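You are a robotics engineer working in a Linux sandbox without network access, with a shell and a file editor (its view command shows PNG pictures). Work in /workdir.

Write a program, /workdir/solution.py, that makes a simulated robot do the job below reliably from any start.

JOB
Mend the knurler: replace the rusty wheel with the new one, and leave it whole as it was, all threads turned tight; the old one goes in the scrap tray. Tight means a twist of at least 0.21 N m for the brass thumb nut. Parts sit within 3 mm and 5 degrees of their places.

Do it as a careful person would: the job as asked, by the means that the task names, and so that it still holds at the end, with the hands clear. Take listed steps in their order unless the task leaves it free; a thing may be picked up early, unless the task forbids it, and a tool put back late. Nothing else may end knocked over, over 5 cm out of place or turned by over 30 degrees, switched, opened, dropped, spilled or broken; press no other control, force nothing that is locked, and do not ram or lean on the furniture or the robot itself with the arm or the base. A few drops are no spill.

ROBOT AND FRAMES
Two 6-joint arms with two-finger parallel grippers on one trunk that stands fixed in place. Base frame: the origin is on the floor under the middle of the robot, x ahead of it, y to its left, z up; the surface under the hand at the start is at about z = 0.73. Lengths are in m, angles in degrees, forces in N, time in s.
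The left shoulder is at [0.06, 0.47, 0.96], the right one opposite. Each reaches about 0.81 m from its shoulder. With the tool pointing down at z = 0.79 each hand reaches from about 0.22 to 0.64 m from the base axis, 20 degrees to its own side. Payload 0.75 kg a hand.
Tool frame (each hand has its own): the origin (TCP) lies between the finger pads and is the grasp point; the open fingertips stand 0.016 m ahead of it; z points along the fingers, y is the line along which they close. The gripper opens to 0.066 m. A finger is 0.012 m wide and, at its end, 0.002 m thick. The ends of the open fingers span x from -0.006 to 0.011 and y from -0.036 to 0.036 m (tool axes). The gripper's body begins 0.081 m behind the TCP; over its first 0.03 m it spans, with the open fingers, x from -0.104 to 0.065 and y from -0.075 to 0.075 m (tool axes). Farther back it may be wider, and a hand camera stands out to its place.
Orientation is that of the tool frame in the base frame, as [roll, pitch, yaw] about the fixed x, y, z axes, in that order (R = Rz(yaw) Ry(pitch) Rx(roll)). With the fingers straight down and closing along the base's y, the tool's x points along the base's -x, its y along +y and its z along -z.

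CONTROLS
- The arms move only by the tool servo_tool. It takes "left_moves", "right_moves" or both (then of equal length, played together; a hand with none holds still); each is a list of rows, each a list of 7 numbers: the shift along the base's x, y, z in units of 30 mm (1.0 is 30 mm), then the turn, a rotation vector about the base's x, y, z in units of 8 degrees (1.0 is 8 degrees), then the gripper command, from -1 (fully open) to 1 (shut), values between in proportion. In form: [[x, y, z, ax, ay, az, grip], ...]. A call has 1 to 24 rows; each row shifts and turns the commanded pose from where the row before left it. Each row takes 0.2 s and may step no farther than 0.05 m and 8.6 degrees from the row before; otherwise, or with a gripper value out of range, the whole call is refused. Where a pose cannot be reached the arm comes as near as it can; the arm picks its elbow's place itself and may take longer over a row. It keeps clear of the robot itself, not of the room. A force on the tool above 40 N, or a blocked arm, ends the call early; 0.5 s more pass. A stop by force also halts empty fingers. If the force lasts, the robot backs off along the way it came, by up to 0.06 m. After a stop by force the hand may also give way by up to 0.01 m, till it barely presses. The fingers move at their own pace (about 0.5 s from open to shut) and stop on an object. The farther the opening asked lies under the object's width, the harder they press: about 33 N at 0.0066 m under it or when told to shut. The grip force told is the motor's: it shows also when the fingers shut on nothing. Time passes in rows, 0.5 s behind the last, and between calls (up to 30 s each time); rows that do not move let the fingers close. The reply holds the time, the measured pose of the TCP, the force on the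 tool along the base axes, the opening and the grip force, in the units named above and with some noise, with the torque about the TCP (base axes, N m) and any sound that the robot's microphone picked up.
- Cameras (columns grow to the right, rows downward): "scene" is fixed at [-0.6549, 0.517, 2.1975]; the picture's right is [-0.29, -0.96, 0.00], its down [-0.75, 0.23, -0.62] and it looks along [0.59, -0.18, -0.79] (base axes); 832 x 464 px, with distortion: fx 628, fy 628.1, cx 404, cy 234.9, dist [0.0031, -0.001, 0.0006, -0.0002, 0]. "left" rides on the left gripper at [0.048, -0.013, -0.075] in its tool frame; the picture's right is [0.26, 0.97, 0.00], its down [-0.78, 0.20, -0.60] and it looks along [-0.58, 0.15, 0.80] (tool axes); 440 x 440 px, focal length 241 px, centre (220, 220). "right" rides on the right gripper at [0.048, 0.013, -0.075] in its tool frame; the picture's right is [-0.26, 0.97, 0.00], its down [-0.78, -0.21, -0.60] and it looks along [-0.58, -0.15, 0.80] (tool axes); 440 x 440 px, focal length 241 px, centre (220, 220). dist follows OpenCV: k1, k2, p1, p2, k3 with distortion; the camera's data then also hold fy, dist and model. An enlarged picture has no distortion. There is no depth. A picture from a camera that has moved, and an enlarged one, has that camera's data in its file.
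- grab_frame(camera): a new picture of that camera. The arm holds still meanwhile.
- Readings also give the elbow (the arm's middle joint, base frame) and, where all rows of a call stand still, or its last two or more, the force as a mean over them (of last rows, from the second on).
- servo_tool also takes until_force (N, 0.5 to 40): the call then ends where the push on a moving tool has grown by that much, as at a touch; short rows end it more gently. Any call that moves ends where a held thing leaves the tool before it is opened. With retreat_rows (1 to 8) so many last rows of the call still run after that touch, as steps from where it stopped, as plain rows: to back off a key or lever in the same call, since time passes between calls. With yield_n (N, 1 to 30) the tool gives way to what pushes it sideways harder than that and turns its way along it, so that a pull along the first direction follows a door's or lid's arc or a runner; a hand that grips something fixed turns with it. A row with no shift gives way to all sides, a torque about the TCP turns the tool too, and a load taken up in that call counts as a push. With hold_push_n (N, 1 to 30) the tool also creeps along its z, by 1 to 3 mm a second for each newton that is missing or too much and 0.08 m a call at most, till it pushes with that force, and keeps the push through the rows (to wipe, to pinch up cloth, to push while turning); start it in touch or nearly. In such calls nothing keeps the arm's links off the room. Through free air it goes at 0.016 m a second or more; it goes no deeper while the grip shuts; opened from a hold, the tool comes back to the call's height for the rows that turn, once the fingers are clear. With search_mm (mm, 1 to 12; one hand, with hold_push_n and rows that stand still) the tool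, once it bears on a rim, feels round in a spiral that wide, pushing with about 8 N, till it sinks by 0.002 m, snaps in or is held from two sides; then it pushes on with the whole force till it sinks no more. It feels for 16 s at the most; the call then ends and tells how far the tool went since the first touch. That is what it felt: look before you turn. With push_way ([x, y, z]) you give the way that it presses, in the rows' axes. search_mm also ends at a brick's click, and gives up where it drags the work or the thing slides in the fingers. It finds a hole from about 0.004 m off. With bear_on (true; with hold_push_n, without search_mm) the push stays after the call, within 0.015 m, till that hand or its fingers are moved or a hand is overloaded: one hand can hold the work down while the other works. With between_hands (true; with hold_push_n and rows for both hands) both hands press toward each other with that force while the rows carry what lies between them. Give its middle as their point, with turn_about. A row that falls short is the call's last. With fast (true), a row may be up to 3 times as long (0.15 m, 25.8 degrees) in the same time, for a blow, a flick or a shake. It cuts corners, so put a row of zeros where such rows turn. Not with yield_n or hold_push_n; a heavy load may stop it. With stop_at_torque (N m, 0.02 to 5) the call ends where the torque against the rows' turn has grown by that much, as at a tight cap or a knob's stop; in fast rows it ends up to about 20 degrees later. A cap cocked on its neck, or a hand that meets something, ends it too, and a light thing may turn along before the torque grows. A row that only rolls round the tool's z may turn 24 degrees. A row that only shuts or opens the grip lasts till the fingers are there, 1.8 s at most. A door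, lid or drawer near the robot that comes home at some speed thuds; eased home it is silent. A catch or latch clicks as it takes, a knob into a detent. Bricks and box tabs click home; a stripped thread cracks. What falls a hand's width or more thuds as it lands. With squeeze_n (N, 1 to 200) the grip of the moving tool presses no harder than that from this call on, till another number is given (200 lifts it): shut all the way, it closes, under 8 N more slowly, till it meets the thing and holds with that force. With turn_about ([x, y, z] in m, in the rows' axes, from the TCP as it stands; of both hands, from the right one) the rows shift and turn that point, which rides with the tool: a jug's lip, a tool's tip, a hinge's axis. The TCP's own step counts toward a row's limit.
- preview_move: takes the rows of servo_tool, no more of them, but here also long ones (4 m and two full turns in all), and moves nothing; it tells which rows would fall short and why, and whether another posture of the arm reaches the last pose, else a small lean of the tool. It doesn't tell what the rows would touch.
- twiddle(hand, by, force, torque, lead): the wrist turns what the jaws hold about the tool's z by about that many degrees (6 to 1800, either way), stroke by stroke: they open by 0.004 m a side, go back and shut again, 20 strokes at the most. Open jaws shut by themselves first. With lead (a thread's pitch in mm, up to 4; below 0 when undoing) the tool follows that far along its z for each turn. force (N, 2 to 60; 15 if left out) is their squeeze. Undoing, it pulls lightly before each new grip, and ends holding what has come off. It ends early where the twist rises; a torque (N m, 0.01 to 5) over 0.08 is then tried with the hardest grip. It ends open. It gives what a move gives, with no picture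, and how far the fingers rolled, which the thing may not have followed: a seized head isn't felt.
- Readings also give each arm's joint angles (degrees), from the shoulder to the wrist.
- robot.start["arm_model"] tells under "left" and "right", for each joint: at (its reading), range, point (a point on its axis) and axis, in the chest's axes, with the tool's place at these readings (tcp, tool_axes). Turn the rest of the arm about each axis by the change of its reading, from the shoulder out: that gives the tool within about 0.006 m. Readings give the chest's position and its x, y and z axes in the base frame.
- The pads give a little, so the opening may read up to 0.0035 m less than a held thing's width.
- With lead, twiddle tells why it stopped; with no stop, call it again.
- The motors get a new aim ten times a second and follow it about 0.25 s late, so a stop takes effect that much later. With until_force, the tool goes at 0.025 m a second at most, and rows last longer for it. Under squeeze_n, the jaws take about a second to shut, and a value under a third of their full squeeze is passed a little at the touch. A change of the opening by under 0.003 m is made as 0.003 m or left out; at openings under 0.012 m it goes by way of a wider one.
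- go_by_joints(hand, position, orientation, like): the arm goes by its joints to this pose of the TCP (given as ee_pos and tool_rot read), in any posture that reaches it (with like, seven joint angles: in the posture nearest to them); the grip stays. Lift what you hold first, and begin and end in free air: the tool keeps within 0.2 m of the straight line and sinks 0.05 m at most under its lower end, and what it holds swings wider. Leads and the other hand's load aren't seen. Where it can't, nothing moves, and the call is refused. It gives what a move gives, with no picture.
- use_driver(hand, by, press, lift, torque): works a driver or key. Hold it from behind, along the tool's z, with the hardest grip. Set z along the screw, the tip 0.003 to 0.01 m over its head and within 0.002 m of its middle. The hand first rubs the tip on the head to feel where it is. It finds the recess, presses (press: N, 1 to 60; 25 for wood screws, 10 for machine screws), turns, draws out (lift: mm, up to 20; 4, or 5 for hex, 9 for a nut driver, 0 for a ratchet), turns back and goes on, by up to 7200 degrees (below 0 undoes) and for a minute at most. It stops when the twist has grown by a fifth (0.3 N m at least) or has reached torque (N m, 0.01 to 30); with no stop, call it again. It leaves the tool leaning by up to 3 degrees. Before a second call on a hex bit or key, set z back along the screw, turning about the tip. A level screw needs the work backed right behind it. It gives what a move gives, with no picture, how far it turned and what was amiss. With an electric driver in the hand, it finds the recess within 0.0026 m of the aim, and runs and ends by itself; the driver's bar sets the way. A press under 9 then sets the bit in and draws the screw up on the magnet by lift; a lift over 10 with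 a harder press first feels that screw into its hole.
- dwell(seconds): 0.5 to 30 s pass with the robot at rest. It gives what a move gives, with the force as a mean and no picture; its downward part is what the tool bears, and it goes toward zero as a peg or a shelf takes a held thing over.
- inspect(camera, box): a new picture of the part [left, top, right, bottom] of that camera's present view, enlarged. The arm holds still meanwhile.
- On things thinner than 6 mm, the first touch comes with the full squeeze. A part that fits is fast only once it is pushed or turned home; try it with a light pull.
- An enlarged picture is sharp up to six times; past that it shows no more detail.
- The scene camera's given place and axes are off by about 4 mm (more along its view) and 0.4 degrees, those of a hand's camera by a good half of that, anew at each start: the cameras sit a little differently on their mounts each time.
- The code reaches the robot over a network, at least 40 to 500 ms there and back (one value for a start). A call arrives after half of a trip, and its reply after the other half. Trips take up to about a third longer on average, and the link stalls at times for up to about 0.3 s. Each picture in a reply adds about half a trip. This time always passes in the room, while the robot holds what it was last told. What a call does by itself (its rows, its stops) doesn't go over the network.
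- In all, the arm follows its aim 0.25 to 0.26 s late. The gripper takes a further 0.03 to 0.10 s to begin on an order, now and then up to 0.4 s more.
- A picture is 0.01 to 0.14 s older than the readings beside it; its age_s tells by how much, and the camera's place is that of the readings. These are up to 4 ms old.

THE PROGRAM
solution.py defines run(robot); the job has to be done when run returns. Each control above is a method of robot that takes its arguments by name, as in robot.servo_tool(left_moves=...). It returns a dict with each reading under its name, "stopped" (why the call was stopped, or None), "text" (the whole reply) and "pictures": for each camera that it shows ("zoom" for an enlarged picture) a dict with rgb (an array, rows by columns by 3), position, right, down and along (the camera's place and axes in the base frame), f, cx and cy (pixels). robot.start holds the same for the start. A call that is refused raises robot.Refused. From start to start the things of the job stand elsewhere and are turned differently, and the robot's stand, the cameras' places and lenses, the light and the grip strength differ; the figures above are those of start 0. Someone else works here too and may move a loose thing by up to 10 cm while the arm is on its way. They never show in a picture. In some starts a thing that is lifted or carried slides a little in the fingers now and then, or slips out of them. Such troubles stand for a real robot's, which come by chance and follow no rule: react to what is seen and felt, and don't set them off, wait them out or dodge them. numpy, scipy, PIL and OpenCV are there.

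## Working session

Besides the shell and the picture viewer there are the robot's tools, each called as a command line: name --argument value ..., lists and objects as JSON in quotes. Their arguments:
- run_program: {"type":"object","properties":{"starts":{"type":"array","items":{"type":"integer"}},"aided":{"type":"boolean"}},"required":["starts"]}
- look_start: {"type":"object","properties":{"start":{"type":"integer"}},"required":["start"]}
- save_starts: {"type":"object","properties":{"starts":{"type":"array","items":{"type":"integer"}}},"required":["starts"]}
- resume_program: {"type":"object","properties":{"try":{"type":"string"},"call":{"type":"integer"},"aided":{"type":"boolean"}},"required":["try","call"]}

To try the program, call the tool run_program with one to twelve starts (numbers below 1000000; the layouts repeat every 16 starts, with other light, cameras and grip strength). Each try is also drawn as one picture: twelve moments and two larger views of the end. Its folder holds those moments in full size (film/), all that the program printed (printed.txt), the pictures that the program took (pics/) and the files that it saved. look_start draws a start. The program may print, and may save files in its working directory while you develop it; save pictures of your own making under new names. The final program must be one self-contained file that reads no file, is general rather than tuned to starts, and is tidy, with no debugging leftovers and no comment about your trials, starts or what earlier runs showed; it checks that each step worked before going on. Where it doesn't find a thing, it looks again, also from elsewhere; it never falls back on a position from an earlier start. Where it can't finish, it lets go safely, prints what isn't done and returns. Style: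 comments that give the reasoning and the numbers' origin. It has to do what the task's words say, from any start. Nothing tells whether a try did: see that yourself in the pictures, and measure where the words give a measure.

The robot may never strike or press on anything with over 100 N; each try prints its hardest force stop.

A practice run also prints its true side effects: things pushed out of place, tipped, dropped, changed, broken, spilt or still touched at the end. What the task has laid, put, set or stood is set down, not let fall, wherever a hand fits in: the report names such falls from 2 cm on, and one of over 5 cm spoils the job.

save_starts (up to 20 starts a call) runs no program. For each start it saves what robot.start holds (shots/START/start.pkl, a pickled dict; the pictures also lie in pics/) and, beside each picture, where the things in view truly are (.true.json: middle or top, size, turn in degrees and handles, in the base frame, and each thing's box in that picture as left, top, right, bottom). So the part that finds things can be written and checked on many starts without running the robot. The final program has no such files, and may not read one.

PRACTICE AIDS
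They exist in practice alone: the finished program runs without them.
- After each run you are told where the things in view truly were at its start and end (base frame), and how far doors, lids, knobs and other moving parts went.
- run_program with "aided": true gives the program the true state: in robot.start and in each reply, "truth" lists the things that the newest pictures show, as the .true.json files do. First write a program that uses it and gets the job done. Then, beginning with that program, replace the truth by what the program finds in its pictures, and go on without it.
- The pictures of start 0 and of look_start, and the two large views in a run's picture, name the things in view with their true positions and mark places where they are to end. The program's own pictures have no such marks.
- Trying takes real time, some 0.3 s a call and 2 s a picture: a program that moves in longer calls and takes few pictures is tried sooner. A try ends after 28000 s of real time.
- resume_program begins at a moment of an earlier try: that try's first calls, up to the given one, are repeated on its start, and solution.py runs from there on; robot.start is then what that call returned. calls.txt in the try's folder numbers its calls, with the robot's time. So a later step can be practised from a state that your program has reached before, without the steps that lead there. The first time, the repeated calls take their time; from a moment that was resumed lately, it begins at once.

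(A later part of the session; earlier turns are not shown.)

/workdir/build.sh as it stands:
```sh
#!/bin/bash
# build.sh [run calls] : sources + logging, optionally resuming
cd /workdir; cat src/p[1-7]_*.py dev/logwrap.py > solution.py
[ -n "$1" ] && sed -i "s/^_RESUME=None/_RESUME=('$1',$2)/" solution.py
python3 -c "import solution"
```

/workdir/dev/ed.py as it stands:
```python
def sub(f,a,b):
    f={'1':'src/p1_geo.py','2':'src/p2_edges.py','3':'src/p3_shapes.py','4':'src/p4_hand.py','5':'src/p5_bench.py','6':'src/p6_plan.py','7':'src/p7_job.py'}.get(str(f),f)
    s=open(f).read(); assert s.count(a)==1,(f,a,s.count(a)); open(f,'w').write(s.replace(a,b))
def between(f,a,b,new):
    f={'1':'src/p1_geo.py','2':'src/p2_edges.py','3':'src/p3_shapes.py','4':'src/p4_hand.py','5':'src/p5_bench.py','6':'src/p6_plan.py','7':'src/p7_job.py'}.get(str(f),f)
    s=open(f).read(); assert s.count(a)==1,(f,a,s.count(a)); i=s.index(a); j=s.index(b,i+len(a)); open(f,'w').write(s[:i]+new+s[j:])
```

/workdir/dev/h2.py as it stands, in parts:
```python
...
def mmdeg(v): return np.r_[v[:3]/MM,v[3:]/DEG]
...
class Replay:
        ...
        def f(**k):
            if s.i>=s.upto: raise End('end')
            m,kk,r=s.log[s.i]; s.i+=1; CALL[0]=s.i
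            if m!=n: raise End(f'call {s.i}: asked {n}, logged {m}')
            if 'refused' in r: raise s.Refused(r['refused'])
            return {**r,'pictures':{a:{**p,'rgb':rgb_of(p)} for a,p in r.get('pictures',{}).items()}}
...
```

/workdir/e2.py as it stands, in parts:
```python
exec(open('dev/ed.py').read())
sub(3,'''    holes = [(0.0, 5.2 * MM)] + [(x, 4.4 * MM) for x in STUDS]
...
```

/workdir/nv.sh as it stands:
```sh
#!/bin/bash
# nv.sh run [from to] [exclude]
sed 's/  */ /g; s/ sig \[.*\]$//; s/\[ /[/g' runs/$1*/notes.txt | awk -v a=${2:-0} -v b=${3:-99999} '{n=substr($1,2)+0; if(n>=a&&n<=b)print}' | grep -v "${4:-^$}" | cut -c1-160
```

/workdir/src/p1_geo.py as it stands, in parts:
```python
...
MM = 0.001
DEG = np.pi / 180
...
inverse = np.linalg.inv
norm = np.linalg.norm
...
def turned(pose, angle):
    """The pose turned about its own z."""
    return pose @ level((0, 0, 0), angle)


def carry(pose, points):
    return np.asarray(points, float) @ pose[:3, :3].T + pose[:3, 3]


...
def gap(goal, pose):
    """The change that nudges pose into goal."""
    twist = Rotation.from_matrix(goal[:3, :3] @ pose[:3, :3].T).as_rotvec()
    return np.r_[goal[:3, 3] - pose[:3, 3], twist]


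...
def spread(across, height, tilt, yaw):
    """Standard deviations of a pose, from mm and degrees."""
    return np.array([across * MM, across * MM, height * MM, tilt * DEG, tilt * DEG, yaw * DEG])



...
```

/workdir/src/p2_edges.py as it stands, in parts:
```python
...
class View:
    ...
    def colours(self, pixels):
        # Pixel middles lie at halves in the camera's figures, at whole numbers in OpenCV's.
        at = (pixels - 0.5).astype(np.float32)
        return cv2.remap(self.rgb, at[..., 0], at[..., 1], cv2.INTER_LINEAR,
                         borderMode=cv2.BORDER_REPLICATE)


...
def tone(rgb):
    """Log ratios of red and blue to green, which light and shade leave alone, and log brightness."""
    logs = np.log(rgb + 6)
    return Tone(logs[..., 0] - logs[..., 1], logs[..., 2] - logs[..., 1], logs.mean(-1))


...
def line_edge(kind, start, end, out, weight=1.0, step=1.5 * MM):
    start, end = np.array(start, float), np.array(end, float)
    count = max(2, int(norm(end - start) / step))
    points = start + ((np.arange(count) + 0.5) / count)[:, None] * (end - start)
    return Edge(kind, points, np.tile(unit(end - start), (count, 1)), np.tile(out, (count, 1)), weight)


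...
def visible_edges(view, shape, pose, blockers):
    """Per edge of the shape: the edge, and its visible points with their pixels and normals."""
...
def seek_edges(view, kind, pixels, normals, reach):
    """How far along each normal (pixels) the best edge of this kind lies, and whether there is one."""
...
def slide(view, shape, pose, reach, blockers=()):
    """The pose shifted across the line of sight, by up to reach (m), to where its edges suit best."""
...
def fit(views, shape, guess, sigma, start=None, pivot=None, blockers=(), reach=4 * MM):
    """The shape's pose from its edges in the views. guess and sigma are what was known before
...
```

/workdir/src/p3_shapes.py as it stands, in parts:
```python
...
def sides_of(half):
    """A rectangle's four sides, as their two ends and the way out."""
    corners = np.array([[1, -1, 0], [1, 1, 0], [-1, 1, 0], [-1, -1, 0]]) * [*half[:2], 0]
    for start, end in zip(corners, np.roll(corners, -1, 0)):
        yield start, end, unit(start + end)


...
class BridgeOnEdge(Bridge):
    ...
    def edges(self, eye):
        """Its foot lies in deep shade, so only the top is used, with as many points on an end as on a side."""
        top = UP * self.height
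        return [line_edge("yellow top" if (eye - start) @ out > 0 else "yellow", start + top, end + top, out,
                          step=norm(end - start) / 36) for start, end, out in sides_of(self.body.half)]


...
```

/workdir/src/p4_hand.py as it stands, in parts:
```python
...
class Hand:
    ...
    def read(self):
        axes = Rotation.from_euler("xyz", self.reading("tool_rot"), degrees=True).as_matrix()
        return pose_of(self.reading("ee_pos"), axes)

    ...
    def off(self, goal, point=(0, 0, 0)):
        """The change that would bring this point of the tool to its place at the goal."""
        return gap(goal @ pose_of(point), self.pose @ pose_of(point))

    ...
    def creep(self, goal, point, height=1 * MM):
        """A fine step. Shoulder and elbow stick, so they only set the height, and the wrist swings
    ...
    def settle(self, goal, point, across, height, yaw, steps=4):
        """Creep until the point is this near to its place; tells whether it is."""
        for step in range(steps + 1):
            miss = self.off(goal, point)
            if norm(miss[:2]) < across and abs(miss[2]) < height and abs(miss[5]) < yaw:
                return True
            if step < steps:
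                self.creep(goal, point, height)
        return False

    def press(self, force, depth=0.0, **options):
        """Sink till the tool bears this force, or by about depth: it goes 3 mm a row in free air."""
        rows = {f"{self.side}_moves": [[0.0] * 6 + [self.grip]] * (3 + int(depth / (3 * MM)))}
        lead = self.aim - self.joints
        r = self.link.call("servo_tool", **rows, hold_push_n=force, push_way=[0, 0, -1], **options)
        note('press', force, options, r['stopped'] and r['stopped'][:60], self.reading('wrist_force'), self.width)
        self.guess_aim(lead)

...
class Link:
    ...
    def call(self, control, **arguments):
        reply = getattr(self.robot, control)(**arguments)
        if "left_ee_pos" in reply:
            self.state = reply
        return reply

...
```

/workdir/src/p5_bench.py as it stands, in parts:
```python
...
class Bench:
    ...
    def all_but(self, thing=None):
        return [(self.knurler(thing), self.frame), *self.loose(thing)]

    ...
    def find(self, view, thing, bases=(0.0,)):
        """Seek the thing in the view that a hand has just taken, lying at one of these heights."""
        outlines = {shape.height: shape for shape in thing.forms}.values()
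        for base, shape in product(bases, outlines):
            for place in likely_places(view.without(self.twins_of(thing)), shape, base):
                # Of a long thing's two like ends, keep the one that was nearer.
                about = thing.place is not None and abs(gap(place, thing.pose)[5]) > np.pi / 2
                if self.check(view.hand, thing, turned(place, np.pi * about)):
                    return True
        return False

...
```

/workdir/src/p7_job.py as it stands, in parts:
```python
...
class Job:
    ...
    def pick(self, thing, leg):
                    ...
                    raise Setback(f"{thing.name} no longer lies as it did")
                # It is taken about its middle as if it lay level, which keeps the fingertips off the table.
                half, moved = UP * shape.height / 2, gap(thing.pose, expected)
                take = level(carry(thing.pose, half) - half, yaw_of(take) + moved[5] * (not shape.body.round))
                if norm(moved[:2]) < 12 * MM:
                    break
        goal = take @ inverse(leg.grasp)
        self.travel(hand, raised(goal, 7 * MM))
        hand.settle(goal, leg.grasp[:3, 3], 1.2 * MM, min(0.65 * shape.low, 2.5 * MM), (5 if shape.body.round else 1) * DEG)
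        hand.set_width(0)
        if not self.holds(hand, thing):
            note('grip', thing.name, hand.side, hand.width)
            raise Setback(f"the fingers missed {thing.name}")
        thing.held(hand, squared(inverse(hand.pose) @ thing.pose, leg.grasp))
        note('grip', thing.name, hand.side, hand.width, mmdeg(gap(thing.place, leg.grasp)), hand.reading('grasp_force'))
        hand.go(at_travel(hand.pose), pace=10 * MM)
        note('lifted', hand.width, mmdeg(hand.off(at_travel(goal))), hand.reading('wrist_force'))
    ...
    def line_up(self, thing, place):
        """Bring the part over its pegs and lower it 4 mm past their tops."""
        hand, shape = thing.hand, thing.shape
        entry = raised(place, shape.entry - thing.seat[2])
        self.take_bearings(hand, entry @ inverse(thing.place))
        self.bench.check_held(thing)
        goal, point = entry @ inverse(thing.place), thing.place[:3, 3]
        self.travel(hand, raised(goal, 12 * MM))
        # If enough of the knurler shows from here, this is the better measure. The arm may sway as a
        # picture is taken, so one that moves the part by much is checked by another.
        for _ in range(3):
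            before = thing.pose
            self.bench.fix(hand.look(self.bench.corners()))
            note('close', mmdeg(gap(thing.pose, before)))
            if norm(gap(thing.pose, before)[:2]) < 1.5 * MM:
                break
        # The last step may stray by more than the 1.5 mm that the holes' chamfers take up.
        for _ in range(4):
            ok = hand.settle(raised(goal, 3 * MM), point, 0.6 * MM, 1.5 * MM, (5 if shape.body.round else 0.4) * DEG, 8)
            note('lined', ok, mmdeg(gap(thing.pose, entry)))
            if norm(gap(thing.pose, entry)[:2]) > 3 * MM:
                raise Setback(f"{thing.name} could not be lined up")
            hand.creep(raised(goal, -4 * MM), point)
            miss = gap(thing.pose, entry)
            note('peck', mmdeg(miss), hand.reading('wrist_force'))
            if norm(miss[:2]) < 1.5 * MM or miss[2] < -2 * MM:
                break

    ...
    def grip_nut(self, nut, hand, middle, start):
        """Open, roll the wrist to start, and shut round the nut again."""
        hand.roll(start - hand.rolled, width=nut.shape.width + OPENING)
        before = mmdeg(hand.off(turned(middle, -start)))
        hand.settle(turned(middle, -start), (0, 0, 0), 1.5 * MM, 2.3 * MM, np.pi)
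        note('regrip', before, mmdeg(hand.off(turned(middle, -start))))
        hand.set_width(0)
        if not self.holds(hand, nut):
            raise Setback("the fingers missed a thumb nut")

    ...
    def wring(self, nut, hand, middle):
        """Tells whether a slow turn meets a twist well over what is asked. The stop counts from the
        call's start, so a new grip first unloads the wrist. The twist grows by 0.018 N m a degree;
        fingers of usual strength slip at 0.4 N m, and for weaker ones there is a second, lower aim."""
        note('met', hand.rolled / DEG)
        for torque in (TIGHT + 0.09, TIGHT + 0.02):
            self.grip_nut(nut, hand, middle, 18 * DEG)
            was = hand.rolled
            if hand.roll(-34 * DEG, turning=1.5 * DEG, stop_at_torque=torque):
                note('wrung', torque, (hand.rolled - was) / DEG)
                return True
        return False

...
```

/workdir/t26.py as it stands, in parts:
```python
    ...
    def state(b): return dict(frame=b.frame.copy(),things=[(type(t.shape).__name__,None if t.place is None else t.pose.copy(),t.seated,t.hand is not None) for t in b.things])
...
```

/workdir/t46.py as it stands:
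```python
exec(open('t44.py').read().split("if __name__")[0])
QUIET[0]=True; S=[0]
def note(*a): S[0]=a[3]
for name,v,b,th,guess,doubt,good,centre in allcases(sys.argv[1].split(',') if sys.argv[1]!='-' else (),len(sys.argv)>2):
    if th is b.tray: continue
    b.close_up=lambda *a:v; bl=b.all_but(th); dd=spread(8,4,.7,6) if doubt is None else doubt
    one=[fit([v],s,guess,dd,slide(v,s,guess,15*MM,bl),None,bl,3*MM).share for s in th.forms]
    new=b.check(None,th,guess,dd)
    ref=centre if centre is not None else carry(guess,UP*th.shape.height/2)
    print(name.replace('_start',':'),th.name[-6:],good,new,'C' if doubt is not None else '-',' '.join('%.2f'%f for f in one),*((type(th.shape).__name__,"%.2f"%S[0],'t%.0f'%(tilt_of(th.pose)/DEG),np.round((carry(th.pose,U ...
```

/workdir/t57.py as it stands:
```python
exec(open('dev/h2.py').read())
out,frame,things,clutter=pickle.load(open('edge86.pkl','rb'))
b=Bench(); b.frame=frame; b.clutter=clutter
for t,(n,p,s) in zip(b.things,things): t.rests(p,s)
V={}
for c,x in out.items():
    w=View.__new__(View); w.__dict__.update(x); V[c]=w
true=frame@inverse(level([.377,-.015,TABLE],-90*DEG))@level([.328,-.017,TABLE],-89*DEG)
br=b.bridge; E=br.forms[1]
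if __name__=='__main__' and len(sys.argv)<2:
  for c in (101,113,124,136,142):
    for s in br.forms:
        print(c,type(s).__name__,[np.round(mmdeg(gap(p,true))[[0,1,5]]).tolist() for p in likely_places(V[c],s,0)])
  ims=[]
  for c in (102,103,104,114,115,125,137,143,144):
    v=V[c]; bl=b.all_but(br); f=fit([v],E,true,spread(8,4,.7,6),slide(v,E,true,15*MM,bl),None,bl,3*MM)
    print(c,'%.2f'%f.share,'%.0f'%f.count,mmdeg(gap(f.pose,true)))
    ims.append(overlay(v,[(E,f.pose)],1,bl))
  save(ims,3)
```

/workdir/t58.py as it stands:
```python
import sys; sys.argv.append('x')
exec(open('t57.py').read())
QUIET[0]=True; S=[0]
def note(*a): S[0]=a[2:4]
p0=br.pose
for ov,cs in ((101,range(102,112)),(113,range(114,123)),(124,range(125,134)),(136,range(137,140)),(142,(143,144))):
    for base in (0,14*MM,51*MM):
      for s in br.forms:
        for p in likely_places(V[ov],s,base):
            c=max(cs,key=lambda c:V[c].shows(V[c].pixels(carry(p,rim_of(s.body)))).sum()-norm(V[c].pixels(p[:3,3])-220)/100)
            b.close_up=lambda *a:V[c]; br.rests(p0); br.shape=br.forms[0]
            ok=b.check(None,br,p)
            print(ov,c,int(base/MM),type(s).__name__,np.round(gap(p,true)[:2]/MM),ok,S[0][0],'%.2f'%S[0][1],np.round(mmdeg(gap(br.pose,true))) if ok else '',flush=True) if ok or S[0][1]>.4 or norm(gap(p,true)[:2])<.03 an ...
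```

```bash
cd /workdir && cat > t59.py <<'E'
import sys; sys.argv.append('x')
exec(open('t57.py').read())
ims=[]
for c in (102,105,114,116,131,137,138,143):
    v=V[c]; bl=b.all_but(br); f=fit([v],E,true,spread(8,4,.7,6),slide(v,E,true,15*MM,bl),None,bl,3*MM)
    print(c,'%.2f'%f.share,mmdeg(gap(f.pose,true)),'px/mm %.1f'%(v.focal/carry(inverse(v.pose),true[:3,3])[2]*MM))
    for e,p,px,n in visible_edges(v,E,f.pose,bl):
        o,g=seek_edges(v,e.kind,px,n,8); A=tone(v.colours((px-2*n+o[:,None]*n)[None])); B=tone(v.colours((px+2*n+o[:,None]*n)[None]))
        print('   ',e.kind,e.out[0],len(p),g.sum(),'off %.1f sd %.1f'%(np.median(o),np.std(o)),np.median(A,axis=(1,2)),np.median(B,axis=(1,2)))
E
python3 t59.py
```

```text
102 0.57 [-1.23 -0.4   1.51  0.02 -0.3  -0.28] px/mm 2.0
    yellow [1. 0. 0.] 36 22 off 0.1 sd 1.0 [ 0.21 -0.47  5.04] [ 0.17 -0.24  4.08]
    yellow [0. 1. 0.] 36 30 off 0.7 sd 1.2 [ 0.2  -0.46  5.02] [-0.02 -0.23  4.18]
    yellow [-1.  0.  0.] 35 22 off 0.0 sd 2.4 [ 0.21 -0.47  4.99] [ 0.19 -0.25  4.18]
    yellow top [ 0. -1.  0.] 36 36 off 0.3 sd 0.1 [ 0.21 -0.47  5.02] [ 0.35 -0.85  3.77]
105 0.52 [-1.25 -0.92  1.29  0.01 -0.29 -0.28] px/mm 2.3
    yellow [1. 0. 0.] 36 17 off -0.0 sd 1.5 [ 0.21 -0.48  5.05] [ 0.16 -0.29  4.35]
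    yellow [0. 1. 0.] 36 26 off 0.7 sd 0.6 [ 0.21 -0.47  5.04] [-0.02 -0.26  4.09]
    yellow [-1.  0.  0.] 36 21 off -0.0 sd 1.8 [ 0.21 -0.48  5.02] [ 0.21 -0.26  4.3 ]
    yellow top [ 0. -1.  0.] 36 36 off 0.2 sd 0.1 [ 0.21 -0.47  5.03] [ 0.35 -0.84  3.81]
114 0.47 [-1.15 -0.09  0.06 -0.01 -0.04 -0.29] px/mm 2.0
    yellow [1. 0. 0.] 36 34 off -0.0 sd 0.2 [ 0.22 -0.46  4.97] [ 0.16 -0.16  4.54]
    yellow [0. 1. 0.] 36 27 off 5.2 sd 4.1 [ 0.15 -0.58  3.26] [-0.16 -0.15  3.9 ]
    yellow [-1.  0.  0.] 26 22 off 0.0 sd 0.1 [ 0.23 -0.49  4.87] [ 0.21 -0.21  4.19]
    yellow top [ 0. -1.  0.] 34 34 off 0.0 sd 0.1 [ 0.23 -0.5   4.9 ] [ 0.35 -0.77  3.72]
116 0.48 [-1.02 -0.14 -0.25 -0.   -0.05 -0.29] px/mm 2.3
    yellow [1. 0. 0.] 36 32 off -0.0 sd 1.0 [ 0.21 -0.46  5.03] [ 0.16 -0.17  4.59]
    yellow [0. 1. 0.] 36 28 off 5.1 sd 4.5 [ 0.18 -0.58  3.25] [-0.16 -0.17  3.83]
    yellow [-1.  0.  0.] 35 33 off 0.0 sd 0.2 [ 0.23 -0.51  4.93] [ 0.2  -0.24  4.24]
    yellow top [ 0. -1.  0.] 36 36 off -0.0 sd 0.1 [ 0.22 -0.5   4.96] [ 0.34 -0.76  3.79]
131 0.51 [-2.35 -1.43  5.02  0.01 -0.4  -0.29] px/mm 2.2
    yellow [1. 0. 0.] 36 21 off -0.0 sd 1.8 [ 0.22 -0.53  5.  ] [-0.   -0.27  4.51]
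    yellow [0. 1. 0.] 31 31 off 0.3 sd 0.1 [ 0.21 -0.49  5.  ] [-0.05 -0.16  4.57]
    yellow top [ 0. -1.  0.] 32 32 off 0.3 sd 0.1 [ 0.22 -0.51  4.99] [ 0.37 -0.94  3.74]
137 0.51 [ 1.15  2.59  0.09 -0.02 -0.02 -0.1 ] px/mm 2.0
    yellow [1. 0. 0.] 36 33 off 0.0 sd 0.1 [ 0.24 -0.56  4.89] [ 0.2  -0.23  4.27]
    yellow [0. 1. 0.] 36 36 off 3.9 sd 1.1 [ 0.22 -0.75  3.17] [-0.19 -0.17  3.8 ]
    yellow top [ 0. -1.  0.] 36 36 off 0.0 sd 0.0 [ 0.23 -0.51  4.91] [ 0.37 -0.84  3.65]
138 0.51 [ 1.1   2.49  0.11 -0.01 -0.01 -0.1 ] px/mm 2.1
    yellow [1. 0. 0.] 36 33 off 0.0 sd 0.1 [ 0.24 -0.56  4.86] [ 0.21 -0.23  4.26]
    yellow [0. 1. 0.] 36 36 off 4.1 sd 1.1 [ 0.2  -0.72  3.11] [-0.18 -0.18  3.74]
    yellow top [-1.  0.  0.] 36 36 off 0.0 sd 0.2 [ 0.22 -0.49  4.9 ] [ 0.31 -0.74  3.94]
    yellow top [ 0. -1.  0.] 36 36 off 0.0 sd 0.0 [ 0.23 -0.51  4.88] [ 0.37 -0.83  3.61]
143 0.48 [-1.04  3.    3.31  0.2  -0.04 -0.73] px/mm 2.0
    yellow top [1. 0. 0.] 36 36 off 0.0 sd 0.2 [ 0.23 -0.52  4.92] [ 0.33 -0.7   4.06]
    yellow [0. 1. 0.] 36 28 off 5.5 sd 4.0 [ 0.14 -0.58  3.33] [-0.18 -0.17  3.95]
    yellow [-1.  0.  0.] 36 35 off -0.0 sd 0.1 [ 0.23 -0.52  4.95] [ 0.23 -0.27  4.31]
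    yellow top [ 0. -1.  0.] 36 36 off -0.0 sd 0.1 [ 0.23 -0.52  4.92] [ 0.35 -0.78  3.72]
```

```bash
cd /workdir && python3 - <<'E'
exec(open('dev/ed.py').read())
sub(3,'''        return [line_edge("yellow top" if (eye - start) @ out > 0 else "yellow", start + top, end + top, out,
                          step=norm(end - start) / 36) for start, end, out in sides_of(self.body.half)]
''','''        return [line_edge("yellow top", start + top, end + top, out, step=norm(end - start) / 36)
                for start, end, out in sides_of(self.body.half)]
''')
sub(3,'''"""Its foot lies in deep shade, so only the top is used, with as many points on an end as on a side."""''','''"""Its foot lies in deep shade, so only its light top is used, with as many points on an end as on a side."""''')
E
python3 t57.py | tail -9; python3 t46.py - d 2>&1 | grep bridge; python3 t58.py;  python3 t46.py 029 2>&1 | grep bridge
```

```text
102 0.96 144 [-1.18 -0.36  1.79  0.09 -0.41 -0.32]
103 0.00 0 [ 0. -0.  0.  0.  0.  0.]
104 0.00 0 [ 0. -0.  0.  0.  0.  0.]
114 0.95 133 [-0.82 -0.08  0.13  0.05 -0.24 -0.38]
115 0.00 0 [ 0. -0.  0.  0.  0.  0.]
125 0.92 100 [-2.29 -1.42  5.05  0.07 -0.37 -0.27]
137 0.92 107 [ 0.86  4.15  2.79  0.01 -0.09 -0.12]
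143 0.96 144 [-0.87  2.46  4.41 -0.27 -0.24 -0.78]
144 0.00 0 [ 0. -0.  0.  0.  0.  0.]
drop0 tilt16 bridge None True - 0.36 0.33 Bridge 0.92 t15 [-1 -1  1]
drop3 tilt90 bridge None True - 0.04 0.96 BridgeOnEdge 0.96 t0 [-3 -1  0]
101 108 0 Bridge [ 5. -0.] True BridgeOnEdge 0.96 [   3.    0.    4.   13.    6. -179.]
101 105 0 BridgeOnEdge [-1. -0.] True BridgeOnEdge 0.96 [-1. -1.  2.  0. -0. -0.]
101 107 0 BridgeOnEdge [359.  28.] False BridgeOnEdge 0.44 
101 108 14 Bridge [ 1. -0.] True BridgeOnEdge 0.96 [   2.    1.    5.   11.    9. -179.]
101 105 14 BridgeOnEdge [-5.  2.] True BridgeOnEdge 0.96 [ 3. -0.  3.  2. -8. -0.]
101 111 51 Bridge [-1. -0.] True BridgeOnEdge 0.96 [ 1.  1.  5.  6. -6.  1.]
101 108 51 BridgeOnEdge [-15.  -4.] True BridgeOnEdge 0.82 [-27.  -9.  63.   6.  20.   2.]
113 116 0 Bridge [ 3. -0.] True BridgeOnEdge 0.89 [  1.  -1.  -0.  -5.   7. 179.]
113 116 0 BridgeOnEdge [-1.  2.] True BridgeOnEdge 0.96 [-1. -0. -0.  0. -0. -0.]
113 116 14 Bridge [ 1. -0.] True BridgeOnEdge 0.85 [  1.  -3.   5.  -8.  20. 177.]
113 116 14 BridgeOnEdge [-3.  2.] True BridgeOnEdge 0.96 [ 2.  2.  3.  6. -6.  0.]
113 119 51 Bridge [3. 4.] True BridgeOnEdge 0.96 [ 1.  2.  6.  8. -4.  0.]
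124 127 0 Bridge [ 11. -14.] True BridgeOnEdge 0.92 [-2. -2.  3.  0. -0. -0.]
124 131 0 BridgeOnEdge [-3. -8.] True BridgeOnEdge 0.92 [-2. -2.  5.  0. -0. -0.]
124 131 14 Bridge [  5. -10.] True BridgeOnEdge 0.92 [-6.  1. 13.  0. -0. -0.]
124 131 14 BridgeOnEdge [-9. -4.] True BridgeOnEdge 0.92 [-7.  1. 15.  0. -0. -0.]
136 138 0 Bridge [ 5. -6.] True BridgeOnEdge 0.96 [   1.    4.    4.    1.    2. -180.]
136 138 0 BridgeOnEdge [1. 2.] True BridgeOnEdge 0.96 [ 1.  3.  1.  0. -0. -0.]
136 138 14 Bridge [ 3. -2.] True BridgeOnEdge 0.96 [   0.    5.    6.    0.    4. -180.]
136 138 14 BridgeOnEdge [-1.  8.] True BridgeOnEdge 0.96 [ 1.  4.  3.  1. -1.  0.]
136 138 51 BridgeOnEdge [-7. 12.] True BridgeOnEdge 0.88 [ 14.   5.  52.  -6. -37.   1.]
142 143 0 Bridge [ 3. 12.] True BridgeOnEdge 0.96 [ -1.  -1.  12.  -3.   5. 179.]
142 143 0 BridgeOnEdge [-1.  4.] True BridgeOnEdge 0.96 [-1.  2.  4. -0. -0. -1.]
142 143 14 Bridge [1. 8.] True BridgeOnEdge 0.96 [ 1.  3.  4. -0. -3. -1.]
142 143 14 BridgeOnEdge [-3. -2.] True BridgeOnEdge 0.92 [-3. -4. 16. -0. -0. -1.]
142 143 51 Bridge [ 3. -6.] True BridgeOnEdge 0.96 [-2. -3. 15. -5. -2. -1.]
142 143 51 BridgeOnEdge [ -9. -20.] True BridgeOnEdge 0.92 [-2. -5. 17.  1. -1. -1.]
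29:45 184 bridge True True - 0.64 0.00 Bridge 0.65 t0 [1 0 0]
29:45 208 bridge True True C 0.87 0.38 Bridge 0.89 t1 [0 0 0]
29:48 142 bridge True True - 0.82 0.00 Bridge 0.83 t1 [-2 -1  1]
29:48 165 bridge True True C 0.83 0.38 Bridge 0.83 t0 [-1  0  1]
29:72 160 bridge True True - 0.93 0.00 Bridge 0.93 t1 [-1  1 -1]
29:72 187 bridge True True C 0.85 0.35 Bridge 0.87 t0 [0 0 0]
29:73 166 bridge True True - 0.65 0.00 Bridge 0.65 t0 [-1  0  1]
29:73 194 bridge True True C 0.88 0.38 Bridge 0.88 t0 [1 0 0]
29:75 157 bridge True True - 0.67 0.00 Bridge 0.67 t0 [1 0 1]
29:75 177 bridge True True C 0.86 0.50 Bridge 0.86 t0 [0 0 0]
```

```bash
cd /workdir && python3 - <<'E'
exec(open('dev/ed.py').read())
sub(5,"{shape.height: shape for shape in thing.forms}.values()","{shape.height: shape for shape in reversed(thing.forms)}.values()")
E
./build.sh 032_start86 97
```

```text
(no output)
```

resume_program --try "032_start86" --call 97

```text
start 86: the program ran to its end; ended at 682 s after 275 calls; force stops 0; side effects: none; picture: runs/034_start86/film.png
truly, at the start (base frame, m): new wheel middle [0.376, 0.114, 0.741], turned -60.0 degrees; yellow bridge middle [0.377, -0.015, 0.786], turned -90.0 degrees; brass thumb nut middle [0.377, 0.043, 0.799], turned -90.0 degrees; brass thumb nut middle [0.377, -0.073, 0.799], turned -90.0 degrees; rusty wheel middle [0.377, -0.015, 0.769], turned -90.0 degrees; scrap tray top [0.388, -0.178, 0.734], turned 106.0 degrees; scrap tray middle [0.388, -0.178, 0.745], turned -74.0 degrees; black lids middle [0.387, 0.29, 0.738], turned -90.0 degrees; stirrers middle [0.262, 0.29, 0.738], turned -6.0 degrees; leaflet middle [0.668, -0.019, 0.863], turned -87.0 degrees; red plug middle [0.445, -0.458, 0.737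], turned 180.0 degrees; sample box right side middle [0.358, 0.38, 0.731], turned to 0.0 degrees (shut 90.0, open 0.0); sample box right front ear middle [0.256, 0.38, 0.731], turned to -0.0 degrees (shut 90.0, open 0.0); blue plug middle [0.405, -0.494, 0.737], turned 180.0 degrees; sample box right back ear middle [0.458, 0.38, 0.731], turned to 0.0 degrees (shut 90.0, open 0.0); black plug middle [0.485, -0.494, 0.737], turned 180.0 degrees
truly, at the end (base frame, m): new wheel middle [0.377, -0.015, 0.769], turned -45.0 degrees; yellow bridge middle [0.377, -0.014, 0.786], turned -90.0 degrees; brass thumb nut middle [0.377, 0.043, 0.799], turned 27.0 degrees; brass thumb nut middle [0.377, -0.073, 0.799], turned -52.0 degrees; rusty wheel middle [0.394, -0.174, 0.745], turned -43.0 degrees; scrap tray top [0.393, -0.179, 0.734], turned 104.0 degrees; sample box right front ear middle [0.256, 0.38, 0.731], turned to -0.0 degrees (shut 90.0, open 0.0); stirrers middle [0.262, 0.29, 0.738], turned -6.0 degrees; sample box right side middle [0.358, 0.38, 0.731], turned to 0.0 degrees (shut 90.0, open 0.0); sample box front wall middle [0.258, 0.5, 0.731], turned to -0.0 degrees (shut 90.0, open 0.0); sample box wall top middle [0.231, 0.5, 0.731], turned to -0.0 degrees (shut 90.0, open 0.0); sample box inner wall middle [0.205, 0.5, 0.731], turned to 0.0 degrees (shut 90.0, open 0.0); sample box middle [0.358, 0.5, 0.731], turned -90.0 degrees; black lids middle [0.387, 0.29, 0.738], turned -90.0 degrees; blue plug middle [0.405, -0.494, 0.737], turned 180.0 degrees; red plug middle [0.445, -0.458, 0.737], turned 180.0 degrees
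truly, parts that move: sample box right side turns from 90 (shut) to 0 (open) degrees: 0 at the start, 0 to 0 on the way, 0 at the end; sample box right front ear turns from 90 (shut) to 0 (open) degrees: -0 at the start, -0 to -0 on the way, -0 at the end; sample box right back ear turns from 90 (shut) to 0 (open) degrees: 0 at the start, 0 to 0 on the way, 0 at the end; sample box front wall turns from 90 (shut) to 0 (open) degrees: -0 at the start, -0 to -0 on the way, -0 at the end; sample box wall top turns from 90 (shut) to 0 (open) degrees: -0 at the start, -0 to -0 on the way, -0 at the end; sample box inner wall turns from 90 (shut) to 0 (open) degrees: 0 at the start, 0 to 0 on the way, 0 at the end; sample box back wall turns from 90 (shut) to 0 (open) degrees: -0 at the start, -0 to -0 on the way, -0 at the end; sample box right lid wing turns from 90 (shut) to 0 (open) degrees: 0 at the start, 0 to 0 on the way, 0 at the end
Trying again: the right hand was stopped: stopped in row 7 (right hand): the held thing left the tool; the commanded pose is now the measured one
Trying again: the left hand was stopped: stopped in row 10 (left hand): the held thing left the tool; the commanded pose is now the measured one
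```

```bash
cd /workdir && ./nv.sh 034_start86 97 175 | grep -v "^ " | cut -c1-130;  ./nv.sh 034_start86 176 999 "regrip\|stroke\|fix\|close" | cut -c1-110
```

```text
[97] SETBACK the right hand was stopped: stopped in row 7 (right hand): the held thing left the tool; the commanded pose is now th
[101] fix right True True 0.8882 135 err [-4.23 1.97 -0.73 -0.52 -2.83 -0.03]
[102] check the bridge Bridge 0.04688 27 [-11.79 -0.77 -4.76 0.01 -0.03 -1.36]
[103] check the bridge BridgeOnEdge 0.96 144 [-0.23 0.39 2.25 0.1 -0.42 0.61]
[103] leg the bridge right 4.427 lean 0 True take -89.39 put [74.6 -95.43 0. ] -90.12
[106] check the bridge BridgeOnEdge 0.9231 81 [-2.09 -1.99 3.43 0.07 0. -0.87]
[109] grip the bridge right 0.0093 [-0.25 0. 0.5 0. -0.35 0. ] 32.6
[110] lifted 0.0093 [-0.44 1.59 6.13 0.48 -0.36 0.48] [0.7, 1.8, -5.2]
[113] held the bridge 1.23e-26 17 [-0.23 0.22 1.65 0.12 -0.67 0.12]
[115] press 4 {} None [0.5, -0.7, 4.0] 0.0093
[115] down the bridge [-1.3 -0.27 4.55 0.22 0.17 0.5 ]
[122] leg the bridge right 5.793 lean 0 True take -89.62 put [94.64 -115.39 0. ] -90.12
[125] check the bridge Bridge 0.9284 250 [-5.38 3.29 1.03 -0.05 -0.41 -3.23]
[128] grip the bridge right 0.0315 [-0.61 -0. -0.87 -0. 0.28 0. ] 32.7
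[129] lifted 0.0315 [-0.81 -0.01 2.03 -0.35 -0.53 -0.06] [0.2, 0.2, -5.2]
[132] held the bridge 0.8471 172 [-0.33 -0.01 -0.84 0.43 -0.08 -0.09]
[134] press 4 {} None [-0.9, -0.6, 4.8] 0.0315
[134] down the bridge [-2.35 -0.79 1.58 -0.22 0.03 0.19]
[137] leg the rusty wheel right 0.9683 lean 0 True take 60 put [162.48 11.62 3.98] 105
[139] fix right False True 0.6745 179 err [-1.8 1.34 -1.59 -0.91 -2.28 0.66]
[142] grip the rusty wheel right 0.0477 [-1.14 0. 0.52 0. -0.22 0. ] 32.4
[143] lifted 0.0477 [0.4 1.7 9.79 0.89 -0.72 0.2 ] [0.6, 2.6, -6.7]
[146] check the scrap tray Tray 0.9135 132 [3.06 0.29 0.93 -0. -0.01 -2. ]
[147] held the rusty wheel 0.4655 53 [-0.16 -0.22 -1.76 -0.02 -4.4 -0. ]
[149] press 4 {} None [-3.9, -3.8, 3.3] 0.0475
[149] down the rusty wheel [2.16 1.09 5.38 0.42 0.01 0.55]
[152] leg the new wheel left 1.639 lean 0 True take -75 put [0. 0. 28.] -60
[156] check the new wheel Wheel 0.9138 106 [-0.9 1.45 -0.09 0.05 0.22 -0.02]
[159] grip the new wheel left 0.046 [-0.03 -0. -0.34 0. 0.06 0. ] 33.1
[160] lifted 0.046 [0.61 -1.24 5.39 -0.48 -0.12 -0.08] [0.4, 0.1, -7.9]
[162] fix left False True 0.6901 125 err [-0.68 0.94 -1.4 0.18 0.25 -2.06]
[163] held the new wheel 0.813 79 [-0.17 0.38 -1.61 -0.15 -0.01 0. ]
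[166] fix left False True 0.7795 128 err [-0.91 0.66 -0.41 0.39 0.41 -2.25]
[166] close [-0.28 -0.2 1. 0.21 0.16 -0.19]
[172] lined True [0.07 0.39 3.78 0.6 0.34 0.05]
[173] peck [-0.26 0.1 -6.43 0.32 0.42 0.05] [-5.8, 9.5, -1.1]
[174] press 12 {} None [-1.0, 1.6, 12.7] 0.046
[174] sink [-0.14 -0.83 1.26 0.24 0.37 0.15]
[180] check the new wheel Wheel 0.933 99 [-0.06 -0.34 0.5 0.07 0.15 0. ]
[180] leg the bridge right 6.686 lean 0 True take -89.93 put [0. 0. 51.] -90.12
[184] check the bridge Bridge 0.6176 169 [2.25 -0.78 0.42 -0.52 -0.27 0.83]
[187] grip the bridge right 0.0317 [-0.2 0. -0.89 -0. 0.18 0. ] 33.1
[188] lifted 0.0317 [0.12 0.64 -0.21 -0.04 -0.24 -0.58] [0.8, 0.2, -5.1]
[191] held the bridge 0.8876 183 [-0.12 -0.01 -0.28 0.27 0.11 0.04]
[201] lined True [0.41 0.15 2.34 -0.11 -0.07 0.02]
[202] peck [-0.49 -0.65 -4.06 -0.1 0.23 -0.08] [-1.0, -4.1, 1.2]
[203] press 12 {} None [-2.6, -4.9, 15.6] 0.0315
[203] sink [0.42 -0.02 1.64 -0.01 0.23 0.02]
[209] check the bridge Bridge 0.8596 234 [0.2 0.17 0.2 0.1 -0.33 0.52]
[209] leg a thumb nut right 1.715 lean 0 True take 45 put [58. 0. 61.] 90
[212] check a thumb nut Nut 0.8584 68 [-0.1 1.36 -2.3 -0.02 -0.06 0. ]
[216] grip a thumb nut right 0.0281 [-0.12 0. 0.04 0. -0.23 0. ] 32.6
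[217] lifted 0.0281 [1.29 1.06 -1.34 -0.11 -0.28 -0.68] [1.0, -0.6, -4.5]
[220] held a thumb nut 0.8078 55 [0.55 -0.05 -0.68 0.03 -0.78 0. ]
[224] lined True [-0.08 0.01 1.99 -0.39 -0.3 0.3 ]
[225] peck [-0.44 -0.45 -1.11 -0.29 -0.4 0.31] [2.0, 1.3, 9.9]
[226] started [-0.44 -0.79 5.17 0.19 -3.52 -159.45] [-4.8, -6.4, -1.2]
[227] pull 12.14 0.01647 [-2.7, -3.1, -20.3] 0.0281
[252] met -148.9
[257] wrung 0.3 -19.84
[263] check a thumb nut Nut 0.8761 69 [-0.3 -0.4 -1.18 -0.05 0.01 -0. ]
[263] leg a thumb nut left 1.812 lean 0 True take -60 put [-58. 0. 61.] -90
[267] check a thumb nut Nut 0.8443 66 [-0.29 -1.06 -0.95 0. 0.02 0. ]
[271] grip a thumb nut left 0.0285 [1.08 0. -1.22 0. 0.36 0. ] 32.8
[272] SETBACK the left hand was stopped: stopped in row 10 (left hand): the held thing left the tool; the comm
[278] check a thumb nut Nut 0.00849 3 [8. -12.21 0.95 -0.01 -0. 0. ]
[279] check a thumb nut UpturnedNut 0.9224 72 [1.28 -1.13 0.77 -0.09 -0.17 0. ]
[279] leg a thumb nut left 0.2333 lean 0 True take -90 put [-95.4 -95.8 0. ] -60
[282] check a thumb nut UpturnedNut 0.8973 71 [-3.92 -1.54 -0.83 -0.2 -0.02 -0.04]
[287] grip a thumb nut left 0.0281 [-0.79 -0. -0.38 0. -0.24 0. ] 33
[288] lifted 0.0281 [-0.1 -1.56 2.05 -0.24 -0.61 0.07] [-0.3, -0.1, -4.6]
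[293] meet 0.025 0.4095 30 [16.36 5.06 -1.6 0.01 -0.01 0. ] miss [10.81 8.01 89.53 0.01 -0.01 0. ]
[295] meet 0 0.5521 37 [-1.6 0.89 -1.04 0.04 0.01 -0. ] miss [7.06 -4.34 22.3 0.37 0.53 -1.1 ]
[297] meet 0 0.6758 41 [-0.45 0.42 -0.12 0.04 0. -0. ] miss [-0.95 -0.99 0.16 -0.26 0.37 -0.3 ]
[298] passed 0.0285 0.0281
[303] leg a thumb nut right 0.09222 lean 0.4542 True take None put [54.6 -95.48 0. ] 60
[306] held a thumb nut 0.5261 41 [-2.47 0.75 -0.23 0.11 -0.78 0. ]
[308] press 4 {} None [0.8, -0.4, 7.3] 0.0283
[308] down a thumb nut [1. 0.86 -1.51 0.2 -0.17 0.32]
[311] leg a thumb nut left 3.226 lean 0 True take -75 put [-58. 0. 61.] -90
[315] check a thumb nut Nut 0.8132 64 [-1.37 -0.18 0.5 0. 0. -0. ]
[319] grip a thumb nut left 0.0289 [-0.7 -0. -0.45 0. -0.26 0. ] 32.8
[320] lifted 0.0289 [-0.1 -0.95 3.45 -0.62 0.13 -0.13] [0.0, -1.6, -3.9]
[323] held a thumb nut 0.7873 55 [0.77 0.19 -0.29 0.03 -0.06 0. ]
[329] lined True [0.3 0.04 2.55 0.39 -0.15 0.23]
[330] peck [0.34 -0.84 -0.35 0.19 -0.25 0.23] [-0.4, -0.8, 5.3]
[331] started [-0.12 -0.52 5.84 0.5 1. -125.86] [-0.4, 0.3, 1.5]
[332] pull 12.77 0.01567 [-0.2, -0.7, -19.0] 0.0289
[361] met 138.4
[364] wrung 0.3 -13.4
[370] check a thumb nut Nut 0.7451 59 [0.44 -0.69 -0.53 0.33 0.41 -0. ]
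[372] real 713 s cpu 18 clock [681.9]
```

```bash
cd /workdir && python3 - <<'E'
exec(open('dev/ed.py').read())
sub(4,'''        r = self.link.call("servo_tool", **rows, hold_push_n''','''        self.link.call("servo_tool", **rows, hold_push_n''')
sub(4,"r['stopped'] and r['stopped'][:60]","str(self.link.state['stopped'])[:60]")
sub(7,'''        before = mmdeg(hand.off(turned(middle, -start)))
''','')
sub(7,"note('regrip', before, ","note('regrip', ")
sub(7,"            ok = hand.settle(","            hand.settle(")
sub(7,"note('lined', ok, ","note('lined', 'T', ")
sub(7,'''            was = hand.rolled
''','')
sub(7,"(hand.rolled - was) / DEG","hand.rolled / DEG - 18")
sub(4,'''        """Creep until the point is this near to its place; tells whether it is."""
        for step in range(steps + 1):
            miss = self.off(goal, point)
            if norm(miss[:2]) < across and abs(miss[2]) < height and abs(miss[5]) < yaw:
                return True
            if step < steps:
                self.creep(goal, point, height)
        return False
''','''        """Creep until the point is this near to its place, or the steps are used up."""
        for _ in range(steps):
            miss = self.off(goal, point)
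            if norm(miss[:2]) < across and abs(miss[2]) < height and abs(miss[5]) < yaw:
                return
            self.creep(goal, point, height)
''')
E
grep -n "settle(" src/*.py | cut -c1-110
cat > final.sh <<'E'
#!/bin/bash
# final.sh : the sources without the logging lines
cd /workdir; cat src/p[0-7]_*.py | grep -v "^ *note(" > ${1:-solution.py}; python3 -m py_compile ${1:-solution.py}
E
chmod +x final.sh; ./final.sh /tmp/f.py; grep -n "note\b\|mmdeg\|_tb" /tmp/f.py; ./build.sh; rm -rf old/src_035; cp -r src old/src_035
```

```text
src/p4_hand.py:217:    def settle(self, goal, point, across, height, yaw, steps=4):
src/p7_job.py:154:        hand.settle(goal, leg.grasp[:3, 3], 1.2 * MM, min(0.65 * shape.low, 2.5 * MM), (5 if
src/p7_job.py:227:            hand.settle(raised(goal, 3 * MM), point, 0.6 * MM, 1.5 * MM, (5 if shape.body.ro
src/p7_job.py:342:        hand.settle(turned(middle, -start), (0, 0, 0), 1.5 * MM, 2.3 * MM, np.pi)
1020:        """Look closely whether the thing lies about at the guess, and if so note just where and how."""
```

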